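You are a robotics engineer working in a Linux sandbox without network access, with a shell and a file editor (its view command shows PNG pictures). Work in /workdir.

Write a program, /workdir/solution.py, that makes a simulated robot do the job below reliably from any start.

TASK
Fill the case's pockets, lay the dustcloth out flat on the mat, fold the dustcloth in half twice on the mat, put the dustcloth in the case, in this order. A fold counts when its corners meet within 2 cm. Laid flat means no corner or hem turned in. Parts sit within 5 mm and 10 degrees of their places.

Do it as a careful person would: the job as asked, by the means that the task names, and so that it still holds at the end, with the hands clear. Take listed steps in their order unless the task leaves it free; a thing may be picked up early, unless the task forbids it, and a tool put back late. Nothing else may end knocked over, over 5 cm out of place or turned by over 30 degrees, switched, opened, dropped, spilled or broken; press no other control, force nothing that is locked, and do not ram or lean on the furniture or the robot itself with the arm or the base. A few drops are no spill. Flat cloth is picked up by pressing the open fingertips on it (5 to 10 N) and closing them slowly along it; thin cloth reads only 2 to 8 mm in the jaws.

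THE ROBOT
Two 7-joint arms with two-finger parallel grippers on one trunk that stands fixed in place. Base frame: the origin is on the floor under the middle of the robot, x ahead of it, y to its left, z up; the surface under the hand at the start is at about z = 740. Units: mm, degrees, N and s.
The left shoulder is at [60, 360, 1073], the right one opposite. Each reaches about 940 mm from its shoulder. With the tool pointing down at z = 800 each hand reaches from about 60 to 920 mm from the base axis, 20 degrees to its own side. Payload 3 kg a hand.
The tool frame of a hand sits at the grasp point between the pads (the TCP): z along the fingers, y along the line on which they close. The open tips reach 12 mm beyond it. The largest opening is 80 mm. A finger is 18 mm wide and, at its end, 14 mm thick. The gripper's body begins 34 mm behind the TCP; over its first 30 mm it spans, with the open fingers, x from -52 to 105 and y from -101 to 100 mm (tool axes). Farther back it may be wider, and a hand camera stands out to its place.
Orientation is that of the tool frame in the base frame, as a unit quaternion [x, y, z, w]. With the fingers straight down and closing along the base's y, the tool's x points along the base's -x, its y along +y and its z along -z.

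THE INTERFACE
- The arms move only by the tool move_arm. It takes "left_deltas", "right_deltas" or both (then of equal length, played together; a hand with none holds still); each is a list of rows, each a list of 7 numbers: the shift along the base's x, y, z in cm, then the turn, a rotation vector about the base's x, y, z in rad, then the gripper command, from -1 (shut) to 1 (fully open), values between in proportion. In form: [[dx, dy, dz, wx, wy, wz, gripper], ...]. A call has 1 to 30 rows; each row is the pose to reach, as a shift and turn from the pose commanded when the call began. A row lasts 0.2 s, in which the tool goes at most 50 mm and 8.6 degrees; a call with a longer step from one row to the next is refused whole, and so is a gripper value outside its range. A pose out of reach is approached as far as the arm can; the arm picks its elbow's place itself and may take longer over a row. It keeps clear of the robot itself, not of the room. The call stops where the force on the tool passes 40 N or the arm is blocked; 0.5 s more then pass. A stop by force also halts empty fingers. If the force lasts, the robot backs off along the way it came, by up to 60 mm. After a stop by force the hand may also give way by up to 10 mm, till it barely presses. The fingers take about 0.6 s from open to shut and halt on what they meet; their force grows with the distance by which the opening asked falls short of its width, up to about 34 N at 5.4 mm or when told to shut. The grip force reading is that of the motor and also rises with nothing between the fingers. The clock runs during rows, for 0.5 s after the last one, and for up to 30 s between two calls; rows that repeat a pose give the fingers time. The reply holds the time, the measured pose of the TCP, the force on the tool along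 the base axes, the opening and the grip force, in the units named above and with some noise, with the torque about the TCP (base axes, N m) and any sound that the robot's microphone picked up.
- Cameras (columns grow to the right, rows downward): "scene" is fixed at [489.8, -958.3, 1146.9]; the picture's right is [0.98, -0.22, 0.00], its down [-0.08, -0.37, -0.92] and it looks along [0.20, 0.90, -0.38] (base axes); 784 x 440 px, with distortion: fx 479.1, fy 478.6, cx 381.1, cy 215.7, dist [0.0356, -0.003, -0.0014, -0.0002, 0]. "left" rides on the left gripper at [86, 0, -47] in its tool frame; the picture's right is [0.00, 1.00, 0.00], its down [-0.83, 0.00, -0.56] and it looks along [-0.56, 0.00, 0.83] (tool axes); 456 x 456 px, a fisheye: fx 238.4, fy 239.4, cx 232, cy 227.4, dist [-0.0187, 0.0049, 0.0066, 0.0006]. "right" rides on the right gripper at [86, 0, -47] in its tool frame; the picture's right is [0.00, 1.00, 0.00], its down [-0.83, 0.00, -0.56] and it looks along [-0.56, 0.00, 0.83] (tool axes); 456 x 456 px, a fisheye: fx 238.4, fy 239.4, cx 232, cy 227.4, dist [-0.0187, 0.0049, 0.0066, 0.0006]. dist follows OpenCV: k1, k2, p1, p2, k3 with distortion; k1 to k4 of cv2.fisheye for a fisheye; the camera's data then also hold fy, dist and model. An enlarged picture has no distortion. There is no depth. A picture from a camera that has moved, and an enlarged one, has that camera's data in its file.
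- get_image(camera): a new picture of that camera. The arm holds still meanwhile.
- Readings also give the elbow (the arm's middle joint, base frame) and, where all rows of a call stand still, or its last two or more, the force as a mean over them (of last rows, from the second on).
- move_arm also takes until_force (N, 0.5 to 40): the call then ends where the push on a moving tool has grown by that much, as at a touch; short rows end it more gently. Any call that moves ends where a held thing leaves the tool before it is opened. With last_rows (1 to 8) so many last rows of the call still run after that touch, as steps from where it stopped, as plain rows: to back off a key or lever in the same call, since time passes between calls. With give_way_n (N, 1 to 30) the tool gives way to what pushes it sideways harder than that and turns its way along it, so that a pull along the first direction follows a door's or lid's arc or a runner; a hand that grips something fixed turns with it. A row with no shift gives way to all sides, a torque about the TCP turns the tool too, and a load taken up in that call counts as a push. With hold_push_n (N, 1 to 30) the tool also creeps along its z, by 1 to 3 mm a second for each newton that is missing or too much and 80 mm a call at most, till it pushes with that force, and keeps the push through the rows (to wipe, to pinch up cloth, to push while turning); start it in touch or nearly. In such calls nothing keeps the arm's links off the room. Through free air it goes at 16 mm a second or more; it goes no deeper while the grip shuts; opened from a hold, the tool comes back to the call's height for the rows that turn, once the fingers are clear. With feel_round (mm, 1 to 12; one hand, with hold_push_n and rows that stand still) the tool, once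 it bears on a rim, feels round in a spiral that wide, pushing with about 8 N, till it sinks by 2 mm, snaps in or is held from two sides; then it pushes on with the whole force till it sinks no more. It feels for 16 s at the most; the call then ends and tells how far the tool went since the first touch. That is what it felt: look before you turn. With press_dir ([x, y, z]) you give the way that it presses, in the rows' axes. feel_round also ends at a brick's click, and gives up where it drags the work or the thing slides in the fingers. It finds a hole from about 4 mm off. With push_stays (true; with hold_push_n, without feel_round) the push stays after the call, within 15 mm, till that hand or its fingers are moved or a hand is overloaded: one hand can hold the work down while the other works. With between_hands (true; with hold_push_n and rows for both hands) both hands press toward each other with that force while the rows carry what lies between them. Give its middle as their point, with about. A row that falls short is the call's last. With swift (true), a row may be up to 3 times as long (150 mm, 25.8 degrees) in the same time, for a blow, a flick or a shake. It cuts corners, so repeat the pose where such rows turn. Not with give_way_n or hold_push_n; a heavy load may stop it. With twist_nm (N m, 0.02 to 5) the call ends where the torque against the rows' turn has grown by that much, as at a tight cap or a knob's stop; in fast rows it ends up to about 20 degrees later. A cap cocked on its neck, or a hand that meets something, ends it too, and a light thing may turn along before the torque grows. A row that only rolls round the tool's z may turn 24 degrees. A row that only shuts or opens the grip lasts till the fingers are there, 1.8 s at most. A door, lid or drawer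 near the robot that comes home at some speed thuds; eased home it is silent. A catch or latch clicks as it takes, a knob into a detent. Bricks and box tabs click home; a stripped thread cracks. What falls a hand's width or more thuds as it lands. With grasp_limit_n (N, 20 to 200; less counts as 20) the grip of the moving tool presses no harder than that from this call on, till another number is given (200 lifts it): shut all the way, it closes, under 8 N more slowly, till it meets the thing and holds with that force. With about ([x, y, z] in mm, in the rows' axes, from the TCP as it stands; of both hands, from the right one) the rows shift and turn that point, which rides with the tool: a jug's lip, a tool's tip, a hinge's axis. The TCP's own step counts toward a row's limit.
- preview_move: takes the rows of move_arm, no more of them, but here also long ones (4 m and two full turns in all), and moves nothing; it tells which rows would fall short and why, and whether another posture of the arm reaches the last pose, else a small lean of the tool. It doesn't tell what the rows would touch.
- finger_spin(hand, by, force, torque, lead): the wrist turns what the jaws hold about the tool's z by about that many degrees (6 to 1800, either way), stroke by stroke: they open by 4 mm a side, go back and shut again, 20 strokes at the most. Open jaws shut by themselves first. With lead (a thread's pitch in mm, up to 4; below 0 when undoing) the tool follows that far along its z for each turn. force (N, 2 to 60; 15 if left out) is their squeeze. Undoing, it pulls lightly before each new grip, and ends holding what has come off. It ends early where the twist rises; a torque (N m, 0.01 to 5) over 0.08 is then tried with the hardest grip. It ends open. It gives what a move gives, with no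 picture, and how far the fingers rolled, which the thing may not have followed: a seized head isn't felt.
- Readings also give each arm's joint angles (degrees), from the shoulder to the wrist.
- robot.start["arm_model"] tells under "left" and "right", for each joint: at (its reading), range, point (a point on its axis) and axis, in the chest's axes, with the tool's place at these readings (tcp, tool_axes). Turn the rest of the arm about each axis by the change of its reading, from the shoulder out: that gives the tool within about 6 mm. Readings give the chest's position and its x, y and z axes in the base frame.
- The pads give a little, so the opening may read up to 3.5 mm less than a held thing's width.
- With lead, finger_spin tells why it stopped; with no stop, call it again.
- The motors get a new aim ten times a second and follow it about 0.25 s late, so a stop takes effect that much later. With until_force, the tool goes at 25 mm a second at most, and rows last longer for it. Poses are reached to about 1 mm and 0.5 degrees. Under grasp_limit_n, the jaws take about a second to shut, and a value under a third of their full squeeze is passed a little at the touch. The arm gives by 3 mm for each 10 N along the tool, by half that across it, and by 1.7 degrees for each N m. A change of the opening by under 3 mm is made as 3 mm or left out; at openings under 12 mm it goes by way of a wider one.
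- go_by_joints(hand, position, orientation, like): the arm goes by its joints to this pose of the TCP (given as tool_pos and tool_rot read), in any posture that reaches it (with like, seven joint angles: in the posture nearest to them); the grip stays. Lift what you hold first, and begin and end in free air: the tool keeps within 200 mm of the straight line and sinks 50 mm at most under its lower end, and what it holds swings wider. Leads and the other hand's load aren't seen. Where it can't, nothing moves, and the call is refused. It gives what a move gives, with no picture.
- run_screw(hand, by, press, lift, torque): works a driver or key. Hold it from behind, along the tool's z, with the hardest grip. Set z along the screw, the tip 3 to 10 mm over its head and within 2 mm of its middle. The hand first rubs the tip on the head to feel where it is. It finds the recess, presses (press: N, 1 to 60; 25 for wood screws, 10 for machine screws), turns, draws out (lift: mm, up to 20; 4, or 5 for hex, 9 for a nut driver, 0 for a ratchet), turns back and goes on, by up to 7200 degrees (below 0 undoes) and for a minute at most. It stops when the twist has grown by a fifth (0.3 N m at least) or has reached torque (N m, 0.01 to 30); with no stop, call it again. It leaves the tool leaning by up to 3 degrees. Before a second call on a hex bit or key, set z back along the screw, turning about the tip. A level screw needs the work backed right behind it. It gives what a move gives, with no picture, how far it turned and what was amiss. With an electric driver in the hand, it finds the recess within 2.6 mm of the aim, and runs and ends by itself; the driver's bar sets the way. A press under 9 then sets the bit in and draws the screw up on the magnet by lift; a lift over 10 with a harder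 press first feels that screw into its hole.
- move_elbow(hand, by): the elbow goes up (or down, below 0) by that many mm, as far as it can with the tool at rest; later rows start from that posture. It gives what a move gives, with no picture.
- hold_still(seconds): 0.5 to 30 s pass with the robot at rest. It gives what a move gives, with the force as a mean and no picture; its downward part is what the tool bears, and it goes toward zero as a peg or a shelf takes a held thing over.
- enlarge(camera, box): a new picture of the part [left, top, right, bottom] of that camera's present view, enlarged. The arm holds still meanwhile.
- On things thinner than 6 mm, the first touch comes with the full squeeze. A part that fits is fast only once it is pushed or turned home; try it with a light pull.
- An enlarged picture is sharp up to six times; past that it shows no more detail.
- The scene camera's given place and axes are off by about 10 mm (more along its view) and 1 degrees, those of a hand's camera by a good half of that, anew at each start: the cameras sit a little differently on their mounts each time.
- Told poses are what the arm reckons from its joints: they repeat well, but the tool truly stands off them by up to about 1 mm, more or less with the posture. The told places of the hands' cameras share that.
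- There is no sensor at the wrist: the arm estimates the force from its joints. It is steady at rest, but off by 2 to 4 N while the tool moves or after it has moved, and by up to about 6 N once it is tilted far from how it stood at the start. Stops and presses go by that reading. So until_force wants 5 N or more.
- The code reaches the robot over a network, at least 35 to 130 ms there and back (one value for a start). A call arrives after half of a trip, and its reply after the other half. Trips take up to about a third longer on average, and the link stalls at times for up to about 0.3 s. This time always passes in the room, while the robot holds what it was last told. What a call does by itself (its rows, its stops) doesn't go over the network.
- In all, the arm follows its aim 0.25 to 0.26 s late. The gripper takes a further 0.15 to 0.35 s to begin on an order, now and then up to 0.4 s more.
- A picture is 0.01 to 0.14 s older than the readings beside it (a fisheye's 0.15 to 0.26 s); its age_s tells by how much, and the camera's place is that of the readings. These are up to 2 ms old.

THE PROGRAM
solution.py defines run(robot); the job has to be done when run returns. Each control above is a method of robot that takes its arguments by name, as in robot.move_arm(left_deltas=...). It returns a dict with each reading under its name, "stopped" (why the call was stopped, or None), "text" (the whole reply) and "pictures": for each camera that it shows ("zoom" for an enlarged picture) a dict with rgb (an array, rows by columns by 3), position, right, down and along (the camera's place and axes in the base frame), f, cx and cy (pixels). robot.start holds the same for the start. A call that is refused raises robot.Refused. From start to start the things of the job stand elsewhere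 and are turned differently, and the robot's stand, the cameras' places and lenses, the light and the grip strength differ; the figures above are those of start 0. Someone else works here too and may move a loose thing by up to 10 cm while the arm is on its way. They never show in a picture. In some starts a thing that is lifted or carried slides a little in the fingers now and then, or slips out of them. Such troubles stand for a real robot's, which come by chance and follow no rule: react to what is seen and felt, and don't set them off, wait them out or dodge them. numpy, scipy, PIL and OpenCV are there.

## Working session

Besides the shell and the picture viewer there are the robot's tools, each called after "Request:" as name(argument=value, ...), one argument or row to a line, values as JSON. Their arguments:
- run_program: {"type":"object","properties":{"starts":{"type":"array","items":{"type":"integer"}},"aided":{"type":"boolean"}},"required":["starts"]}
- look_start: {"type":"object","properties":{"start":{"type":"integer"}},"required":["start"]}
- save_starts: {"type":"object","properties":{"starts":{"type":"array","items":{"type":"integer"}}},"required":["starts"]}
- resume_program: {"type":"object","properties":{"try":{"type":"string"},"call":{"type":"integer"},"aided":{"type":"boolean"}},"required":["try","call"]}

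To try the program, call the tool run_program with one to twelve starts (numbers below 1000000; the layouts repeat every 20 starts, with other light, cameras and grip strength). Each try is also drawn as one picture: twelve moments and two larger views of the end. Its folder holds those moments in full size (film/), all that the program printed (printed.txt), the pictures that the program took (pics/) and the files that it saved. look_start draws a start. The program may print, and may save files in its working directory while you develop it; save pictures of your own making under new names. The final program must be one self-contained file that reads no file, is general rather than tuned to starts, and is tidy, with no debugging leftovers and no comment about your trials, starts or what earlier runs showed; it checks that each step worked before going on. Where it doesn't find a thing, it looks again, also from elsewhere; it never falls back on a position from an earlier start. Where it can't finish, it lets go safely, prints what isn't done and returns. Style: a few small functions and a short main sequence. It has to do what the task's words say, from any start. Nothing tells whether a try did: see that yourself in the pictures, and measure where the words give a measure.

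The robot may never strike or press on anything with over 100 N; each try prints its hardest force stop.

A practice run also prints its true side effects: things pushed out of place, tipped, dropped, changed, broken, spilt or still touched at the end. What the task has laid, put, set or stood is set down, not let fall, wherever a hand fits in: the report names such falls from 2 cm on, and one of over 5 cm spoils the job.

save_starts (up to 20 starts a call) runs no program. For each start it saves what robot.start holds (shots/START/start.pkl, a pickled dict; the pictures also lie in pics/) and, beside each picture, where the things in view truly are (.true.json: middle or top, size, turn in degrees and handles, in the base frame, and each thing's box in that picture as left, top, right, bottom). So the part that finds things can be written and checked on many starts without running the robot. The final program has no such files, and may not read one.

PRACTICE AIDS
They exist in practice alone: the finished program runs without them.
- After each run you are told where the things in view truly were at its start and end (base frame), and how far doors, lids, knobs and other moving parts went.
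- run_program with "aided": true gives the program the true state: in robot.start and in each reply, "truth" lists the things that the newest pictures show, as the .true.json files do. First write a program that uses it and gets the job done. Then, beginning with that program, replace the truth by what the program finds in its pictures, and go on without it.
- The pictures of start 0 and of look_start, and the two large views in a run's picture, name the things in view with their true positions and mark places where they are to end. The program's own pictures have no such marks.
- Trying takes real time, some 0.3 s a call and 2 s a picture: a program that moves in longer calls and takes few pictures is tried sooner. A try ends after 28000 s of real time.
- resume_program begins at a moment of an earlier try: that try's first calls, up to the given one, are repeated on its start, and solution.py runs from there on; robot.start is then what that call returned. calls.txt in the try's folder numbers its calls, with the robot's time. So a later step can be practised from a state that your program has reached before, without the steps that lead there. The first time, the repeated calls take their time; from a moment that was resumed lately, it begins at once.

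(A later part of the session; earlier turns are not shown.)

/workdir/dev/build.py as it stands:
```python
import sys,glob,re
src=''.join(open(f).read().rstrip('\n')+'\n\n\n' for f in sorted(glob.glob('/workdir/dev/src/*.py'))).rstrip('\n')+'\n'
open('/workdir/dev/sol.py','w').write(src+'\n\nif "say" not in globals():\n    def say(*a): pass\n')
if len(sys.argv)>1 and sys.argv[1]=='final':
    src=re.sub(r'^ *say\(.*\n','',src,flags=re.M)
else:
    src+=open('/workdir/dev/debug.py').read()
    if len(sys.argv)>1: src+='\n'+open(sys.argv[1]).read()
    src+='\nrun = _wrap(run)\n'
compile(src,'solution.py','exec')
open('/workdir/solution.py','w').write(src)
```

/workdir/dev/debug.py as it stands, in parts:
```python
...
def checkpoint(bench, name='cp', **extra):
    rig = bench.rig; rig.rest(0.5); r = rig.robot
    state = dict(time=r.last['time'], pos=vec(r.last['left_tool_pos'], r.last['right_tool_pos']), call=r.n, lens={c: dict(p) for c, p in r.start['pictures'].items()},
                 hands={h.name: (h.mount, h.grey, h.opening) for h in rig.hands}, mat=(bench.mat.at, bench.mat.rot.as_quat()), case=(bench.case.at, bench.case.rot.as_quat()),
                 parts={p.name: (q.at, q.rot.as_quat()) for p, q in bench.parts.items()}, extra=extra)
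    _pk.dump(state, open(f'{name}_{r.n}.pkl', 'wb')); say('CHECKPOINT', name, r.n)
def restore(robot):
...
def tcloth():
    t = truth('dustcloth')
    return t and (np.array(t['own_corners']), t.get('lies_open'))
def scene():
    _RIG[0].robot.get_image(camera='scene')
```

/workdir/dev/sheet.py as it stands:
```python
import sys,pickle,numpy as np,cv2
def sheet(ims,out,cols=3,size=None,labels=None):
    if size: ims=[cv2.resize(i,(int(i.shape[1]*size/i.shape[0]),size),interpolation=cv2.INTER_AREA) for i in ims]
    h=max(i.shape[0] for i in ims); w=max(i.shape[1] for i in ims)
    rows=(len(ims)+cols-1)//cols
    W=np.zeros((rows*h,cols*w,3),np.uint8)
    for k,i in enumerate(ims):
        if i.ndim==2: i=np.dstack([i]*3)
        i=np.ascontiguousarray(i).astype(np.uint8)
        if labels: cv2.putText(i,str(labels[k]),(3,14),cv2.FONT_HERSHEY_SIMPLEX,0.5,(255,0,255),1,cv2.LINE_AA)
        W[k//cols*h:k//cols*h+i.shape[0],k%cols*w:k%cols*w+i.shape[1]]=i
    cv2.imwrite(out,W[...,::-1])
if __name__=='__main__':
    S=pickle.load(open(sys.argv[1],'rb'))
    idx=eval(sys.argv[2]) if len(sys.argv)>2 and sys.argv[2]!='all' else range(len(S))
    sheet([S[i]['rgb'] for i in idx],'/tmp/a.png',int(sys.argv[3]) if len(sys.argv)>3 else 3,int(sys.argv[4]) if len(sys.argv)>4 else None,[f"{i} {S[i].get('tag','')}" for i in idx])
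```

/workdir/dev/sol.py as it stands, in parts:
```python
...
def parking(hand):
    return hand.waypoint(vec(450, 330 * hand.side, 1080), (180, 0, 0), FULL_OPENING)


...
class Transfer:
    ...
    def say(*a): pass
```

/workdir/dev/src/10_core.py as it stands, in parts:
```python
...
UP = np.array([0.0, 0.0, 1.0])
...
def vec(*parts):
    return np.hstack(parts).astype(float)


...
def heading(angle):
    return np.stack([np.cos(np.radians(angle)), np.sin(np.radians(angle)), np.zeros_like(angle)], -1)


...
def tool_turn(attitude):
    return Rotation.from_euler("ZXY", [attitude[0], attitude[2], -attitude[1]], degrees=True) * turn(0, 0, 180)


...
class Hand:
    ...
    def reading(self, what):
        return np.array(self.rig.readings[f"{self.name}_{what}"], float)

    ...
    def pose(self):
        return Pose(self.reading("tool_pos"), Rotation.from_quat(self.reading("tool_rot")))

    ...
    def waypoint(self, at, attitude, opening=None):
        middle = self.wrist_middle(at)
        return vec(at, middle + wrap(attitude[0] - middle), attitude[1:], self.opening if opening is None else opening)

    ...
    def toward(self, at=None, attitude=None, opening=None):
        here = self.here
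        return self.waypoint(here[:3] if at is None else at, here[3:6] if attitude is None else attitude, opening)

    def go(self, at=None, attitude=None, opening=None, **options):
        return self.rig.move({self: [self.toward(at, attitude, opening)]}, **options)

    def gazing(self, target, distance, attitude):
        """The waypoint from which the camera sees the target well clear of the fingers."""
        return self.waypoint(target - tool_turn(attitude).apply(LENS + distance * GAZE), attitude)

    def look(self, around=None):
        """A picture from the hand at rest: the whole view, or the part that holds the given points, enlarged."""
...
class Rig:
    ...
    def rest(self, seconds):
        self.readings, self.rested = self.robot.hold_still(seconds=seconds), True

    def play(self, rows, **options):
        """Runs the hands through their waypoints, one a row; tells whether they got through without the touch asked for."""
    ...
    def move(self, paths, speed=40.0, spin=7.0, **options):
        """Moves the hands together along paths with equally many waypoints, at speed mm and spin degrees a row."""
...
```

```bash
cd /workdir && cat runs/012_start4/log.txt | tr -d '\n' | sed 's/\[\([0-9]* t\)/\n[\1/g; s/  */ /g'; echo; python3 dev/sheet.py runs/012_start4/shots.pkl "[0,1,2,3,5,6,7]" 4 400
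```

```text
restored /workdir/runs/011_start4/cpb_185.pkl 0.20000000000004547
[189 t251.6] (array([[733., 298., 741.], [778., 188., 740.], [819., 167., 741.], [877., 369., 743.]]), 0.24) [stop] 191 stopped in row 1 (left hand): the force on the tool changed by as much as was asked; the commanded pose now li
[191 t257.2] touch [748.7 289.4 754.8] [0.3 0. 1.5]
[192 t261.0] pinched [749.6 288.6 754.7] 2.0 [-0.4 -0.5 7.1]
[198 t273.8] (array([[ 626., 152., 1194.], [ 629., 112., 1014.], [ 705., 148., 889.], [ 670., 236., 1094.]]), 0.11) 2.0
[202 t277.9] (array([[ 638., 131., 1195.], [ 674., 114., 1014.], [ 674., 197., 887.], [ 582., 208., 1094.]]), 0.11)
[205 t281.9] (array([[ 659., 130., 1195.], [ 693., 152., 1012.], [ 622., 196., 887.], [ 565., 121., 1093.]]), 0.11) [text] 208 ['left hand out of reach, approached as far as the arm can: row 8 (row 8: the arm is stretched; short by 14.0 mm and 0.0 degrees)']
[212 t302.3] (array([[703., 200., 778.], [734., 52., 744.], [690., 67., 743.], [615., 145., 743.]]), 0.23)
[214 t303.5] CHECKPOINT cpx 214real 112 cpu 1
```

View /tmp/a.png

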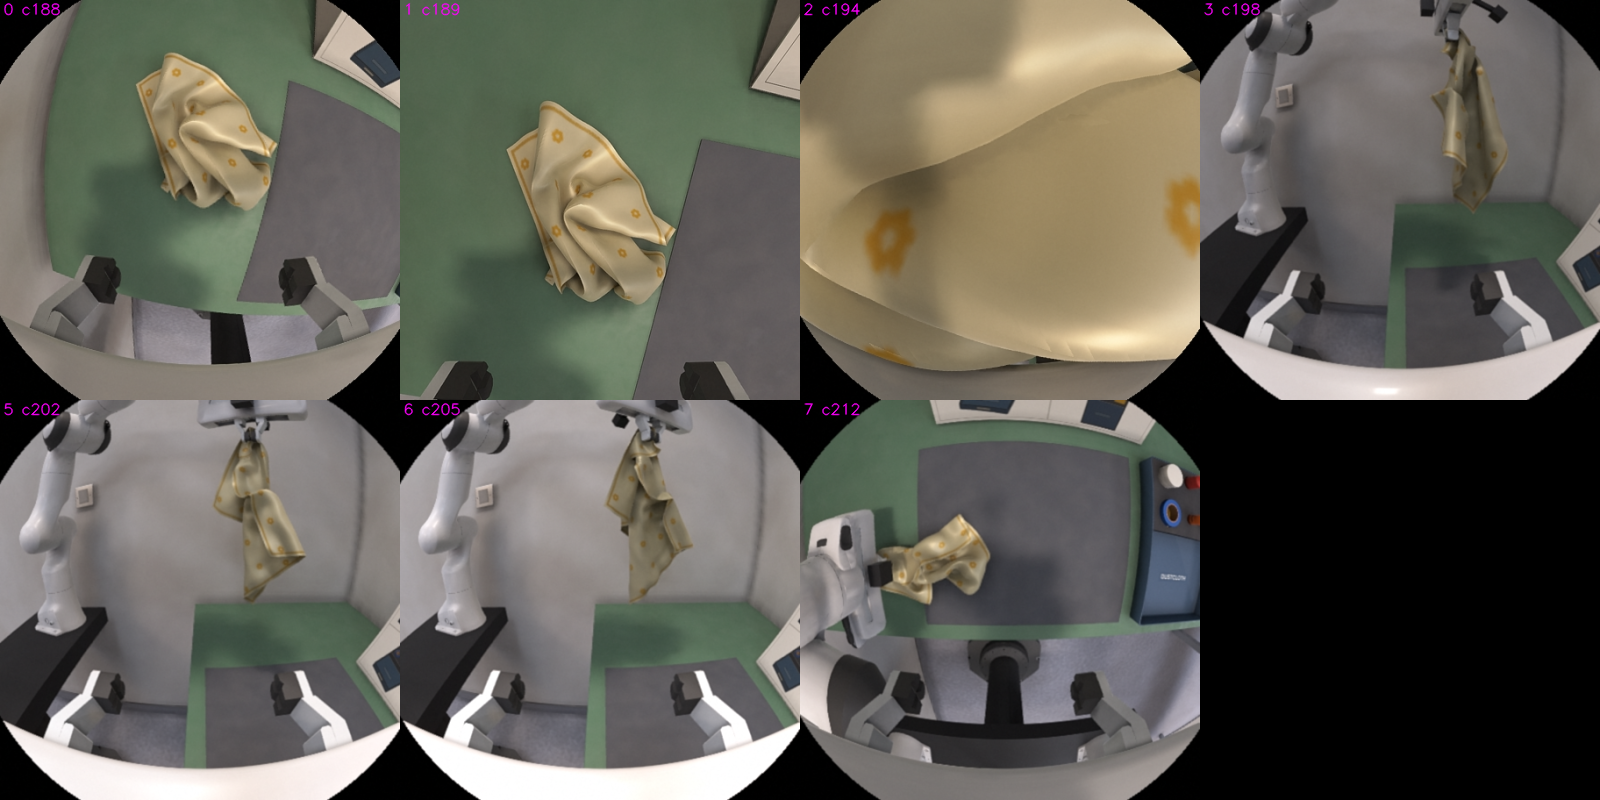

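```bash
cd /workdir && cat > dev/xp.py <<'E'
def pinch(hand, point, attitude, opening=30, push=7, rows=10):
    rig=hand.rig
    tip=tool_turn(attitude).apply([0,0,12])
    at=point-vec(tip[:2],0)+UP*(12+9*abs(np.sin(np.radians(attitude[1]))))
    rig.move({hand:[hand.waypoint(vec(at[:2],max(hand.pose.at[2],at[2]+60)),attitude,opening),hand.waypoint(at+20*UP,attitude,opening)]})
    hand.go(at-12*UP,attitude,until_force=6)
    say('touch',hand.pose.at,hand.reading('contact_force'))
    rig.play({hand:[hand.toward(opening=o) for o in np.linspace(opening,0,rows)]+[hand.toward(opening=0)]*2},hold_push_n=push,press_dir=[0,0,-1])
    say('pinched',hand.pose.at,hand.reading('width'),hand.reading('contact_force'))
def tc():
    t=tcloth(); return t and (t[0].astype(int).tolist(),t[1])
E
cat dev/xp.py > dev/x3.py; cat >> dev/x3.py <<'E'
def run(robot):
    bench=restore(robot); rig=bench.rig; L,R=rig.hands
    c=vec(877,369,741); d=heading(-125.)
    pinch(L,c+20*d,(55,15,0),24)
    L.look()
    rig.move({L:[L.toward(L.pose.at+100*UP),L.toward(vec(650,150,1230),(0,0,0))]},speed=25)
    rig.move({R:[R.waypoint(vec(560,-150,1000),(90,100,0))]})
    rig.rest(1.5); R.look(); say(tc(),L.reading('width'))
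    for f in (45,90,135,180,225):
        L.go(attitude=(f,0,0)); rig.rest(1.0); R.look(); say(tc())
    checkpoint(bench,'cpx')
    L.go(attitude=(90,0,0))
    rig.move({R:[parking(R)]})
    rig.move({L:[L.toward(vec(650,-130,1180)),L.toward(vec(650,-130,1150)),L.toward(vec(680,280,790))]},speed=25)
    rig.move({R:[R.gazing(vec(700,0,742),380,(0,15,0))]}); R.look(); say(tc()); scene()
    checkpoint(bench,'cpx')
E
python3 dev/build.py dev/x3.py
```

```text
(no output)
```

Request:
resume_program(
  try="runs/011_start4",
  call=185,
  aided=true,
)

```text
start 4: the program ran to its end; ended at 315 s after 34 calls; force stops 0; side effects: dust cloth is still touched; picture: runs/013_start4/film.png
truly, at the start (base frame, mm): grease pot middle [625.0, 47.0, 763.0], turned 94.0 degrees; thread lock bottle middle [718.0, 119.0, 782.0], turned 86.0 degrees; tape roll middle [808.0, -160.0, 754.0], turned -58.0 degrees; wax stick middle [802.0, 55.0, 773.0], turned -166.0 degrees; bit box middle [664.0, -173.0, 756.0], turned 96.0 degrees; short screwdriver middle [761.0, -34.0, 756.0], turned -142.0 degrees; dustcloth middle [804.0, 258.0, 764.0], its own corners [[733.0, 298.0, 741.0], [778.0, 188.0, 740.0], [819.0, 167.0, 741.0], [877.0, 369.0, 743.0]], 24% lying open; mat top [745.0, -50.0, 742.0], turned -90.0 degrees; case top [676.0, -410.0, 744.0], turned -90.0 degrees
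truly, at the end (base frame, mm): grease pot middle [888.0, -325.0, 793.0], turned 45.0 degrees; thread lock bottle middle [894.0, -399.0, 812.0], turned 52.0 degrees; tape roll middle [814.0, -332.0, 784.0], turned -87.0 degrees; wax stick middle [814.0, -404.0, 803.0], turned 169.0 degrees; bit box middle [812.0, -482.0, 786.0], turned 90.0 degrees; short screwdriver middle [891.0, -480.0, 794.0], turned 135.0 degrees; dustcloth middle [677.0, 77.0, 763.0], its own corners [[674.0, 135.0, 743.0], [714.0, -121.0, 752.0], [689.0, 19.0, 743.0], [695.0, 281.0, 776.0]], 33% lying open; mat top [745.0, -50.0, 742.0], turned -90.0 degrees; case top [676.0, -410.0, 744.0], turned -90.0 degrees
```

```bash
cd /workdir && d=$(ls -d runs/* | tail -1); cut -c1-200 $d/log.txt; python3 dev/sheet.py $d/shots.pkl "range(8)" 4 400
```

```text
restored /workdir/runs/011_start4/cpb_185.pkl 0.20000000000004547
   [stop] 187 stopped in row 1 (left hand): the force on the tool changed by as much as was asked; the commanded pose now li
[187 t253.1] touch [863.4 351.3 755.3] [ 0.2 -0.3  0.5]
[188 t256.9] pinched [864.6 350.4 755.1] 1.7 [0.6 0.8 7.1]
[194 t270.1] ([[691, 152, 1000], [589, 120, 834], [679, 125, 903], [657, 141, 1208]], 0.12) 1.7
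[197 t273.7] ([[672, 192, 1002], [640, 89, 834], [680, 170, 903], [659, 153, 1211]], 0.12)
[200 t277.3] ([[666, 197, 1004], [672, 87, 834], [675, 177, 902], [654, 160, 1210]], 0.11)
[203 t280.9] ([[630, 198, 1004], [712, 122, 834], [648, 184, 901], [645, 161, 1210]], 0.11)
[206 t284.4] ([[603, 172, 1004], [713, 179, 834], [625, 175, 901], [639, 155, 1210]], 0.11)
[209 t288.4] ([[604, 129, 1003], [669, 215, 834], [617, 144, 901], [639, 147, 1211]], 0.11)
[210 t289.5] CHECKPOINT cpx 210
   [text] 213 ['left hand out of reach, approached as far as the arm can: row 10 (row 10: the arm is stretched; short by 12.0 mm and 0.0 degrees)']
[217 t313.5] ([[674, 135, 743], [714, -121, 752], [689, 19, 743], [695, 281, 776]], 0.33)
[219 t314.7] CHECKPOINT cpx 219
real 114 cpu 1
```

View /tmp/a.png

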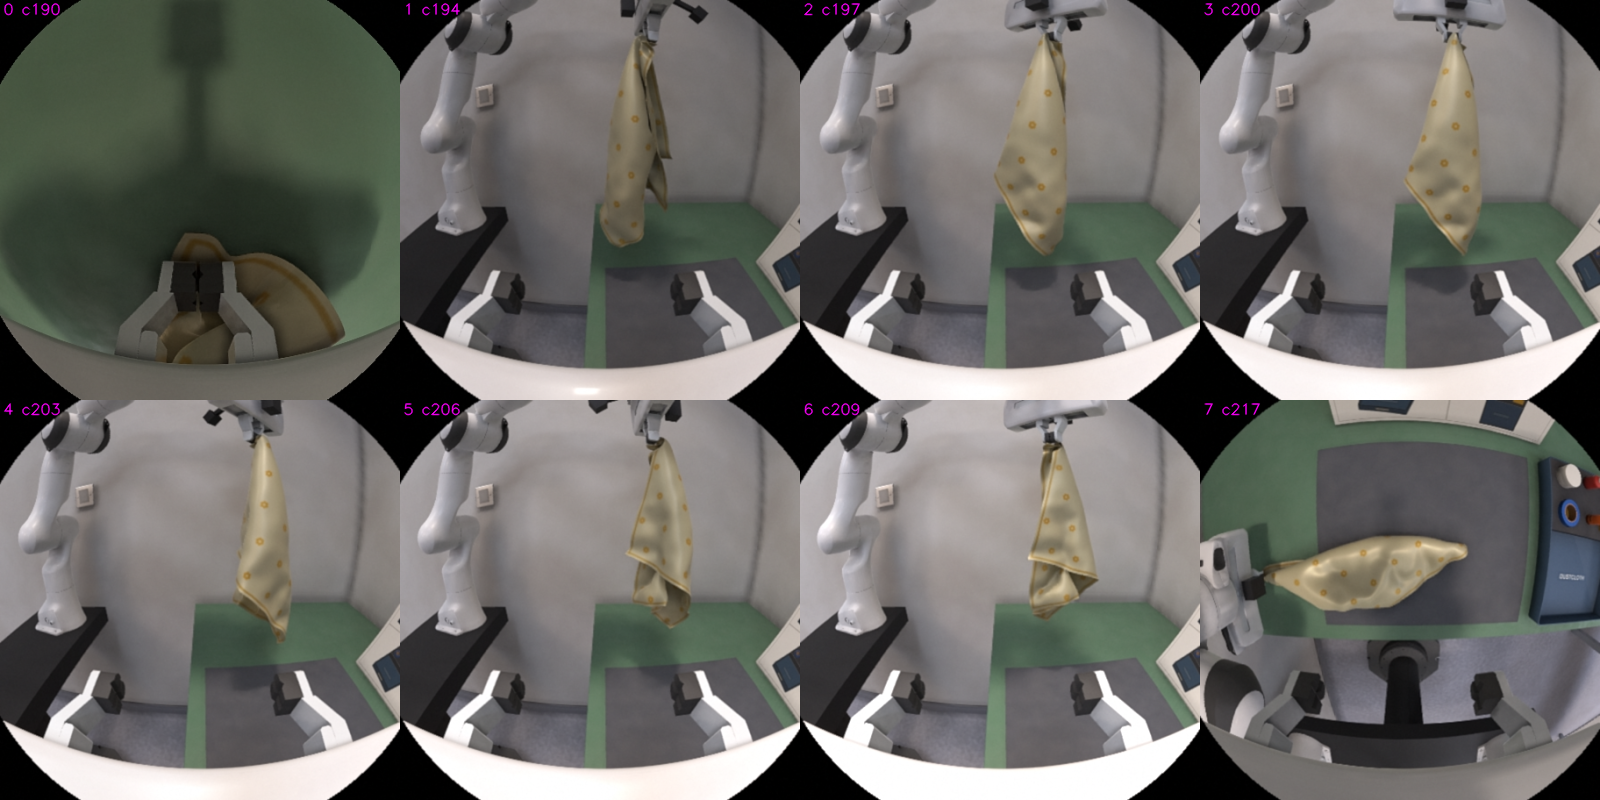

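```bash
cd /workdir && tail -3 runs/013_start4/calls.txt; cat dev/xp.py > dev/x3.py; cat >> dev/x3.py <<'E'
def run(robot):
    bench=restore(robot); rig=bench.rig; L,R=rig.hands
    rig.move({L:[L.toward(vec(680,100,1330),(90,0,0))],R:[R.waypoint(vec(620,-150,950),(70,100,0))]})
    rig.rest(1.5); R.look(); say(tc())
    C=tcloth()[0]; c=C[C[:,2].argmin()]
    att=(70,105,0); along=tool_turn(att).apply(UP)
    g=c+[0,0,20]
    rig.move({R:[R.waypoint(g-90*along,att,80)]}); R.look()
    rig.move({R:[R.waypoint(g+5*along,att,80)]},speed=15); R.look(); say(tc())
    rig.move({R:[R.toward(opening=0)]*3}); say(R.reading('width')); R.look(); say(tc(),R.pose.at)
    rig.move({L:[L.toward(vec(680,150,1200),(90,0,0)),L.toward(vec(680,170,1050),(90,0,0))],R:[R.toward(vec(680,-100,1000),(70,50,0)),R.toward(vec(680,-190,1050),(90,0,0))]},speed=25)
    rig.rest(1.5); scene(); L.look(); R.look(); say(tc(),L.reading('width'),R.reading('width'),L.reading('contact_force'),R.reading('contact_force'))
    for y in (10,20,30):
        R.go(vec(680,-190-y,1050)); rig.rest(0.6); say(y,L.reading('width'),R.reading('width'),L.reading('contact_force'),R.reading('contact_force'))
    scene(); say(tc())
    checkpoint(bench,'cpx')
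    rig.move({L:[L.toward(vec(820,170,980)),L.toward(vec(820,170,930)),L.toward(vec(610,170,765))],R:[R.toward(vec(820,-200,980)),R.toward(vec(820,-200,930)),R.toward(vec(610,-200,765))]},speed=20)
    rig.move({R:[R.toward(opening=40)]*3+[R.toward(R.pose.at+100*UP,opening=80)]})
    rig.move({R:[R.gazing(vec(700,-20,742),380,(0,15,0))]}); R.look(); say(tc()); scene()
    checkpoint(bench,'cpx')
E
python3 dev/build.py dev/x3.py
```

```text
217 313.6 s get_image
218 313.6 s get_image
219 314.7 s hold_still
```

Request:
resume_program(
  try="runs/013_start4",
  call=210,
  aided=true,
)

```text
start 4: the program did not end by itself; ended at 16769 s after 21350 calls; force stops 0; side effects: dust cloth is still touched; picture: runs/014_start4/film.png
truly, at the start (base frame, mm): grease pot middle [625.0, 47.0, 763.0], turned 94.0 degrees; thread lock bottle middle [718.0, 119.0, 782.0], turned 86.0 degrees; tape roll middle [808.0, -160.0, 754.0], turned -58.0 degrees; wax stick middle [802.0, 55.0, 773.0], turned -166.0 degrees; bit box middle [664.0, -173.0, 756.0], turned 96.0 degrees; short screwdriver middle [761.0, -34.0, 756.0], turned -142.0 degrees; dustcloth middle [804.0, 258.0, 764.0], its own corners [[733.0, 298.0, 741.0], [778.0, 188.0, 740.0], [819.0, 167.0, 741.0], [877.0, 369.0, 743.0]], 24% lying open; mat top [745.0, -50.0, 742.0], turned -90.0 degrees; case top [676.0, -410.0, 744.0], turned -90.0 degrees
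truly, at the end (base frame, mm): grease pot middle [888.0, -325.0, 793.0], turned 45.0 degrees; thread lock bottle middle [894.0, -399.0, 812.0], turned 52.0 degrees; tape roll middle [814.0, -332.0, 784.0], turned -87.0 degrees; wax stick middle [814.0, -404.0, 803.0], turned 169.0 degrees; bit box middle [812.0, -482.0, 786.0], turned 90.0 degrees; short screwdriver middle [891.0, -480.0, 794.0], turned 135.0 degrees; dustcloth middle [683.0, 90.0, 1101.0], its own corners [[680.0, 168.0, 1079.0], [720.0, 62.0, 907.0], [687.0, 144.0, 974.0], [674.0, 124.0, 1290.0]], 11% lying open; mat top [745.0, -50.0, 742.0], turned -90.0 degrees; case top [676.0, -410.0, 744.0], turned -90.0 degrees; blue kit case middle [750.0, -410.0, 763.0], turned -90.0 degrees
```

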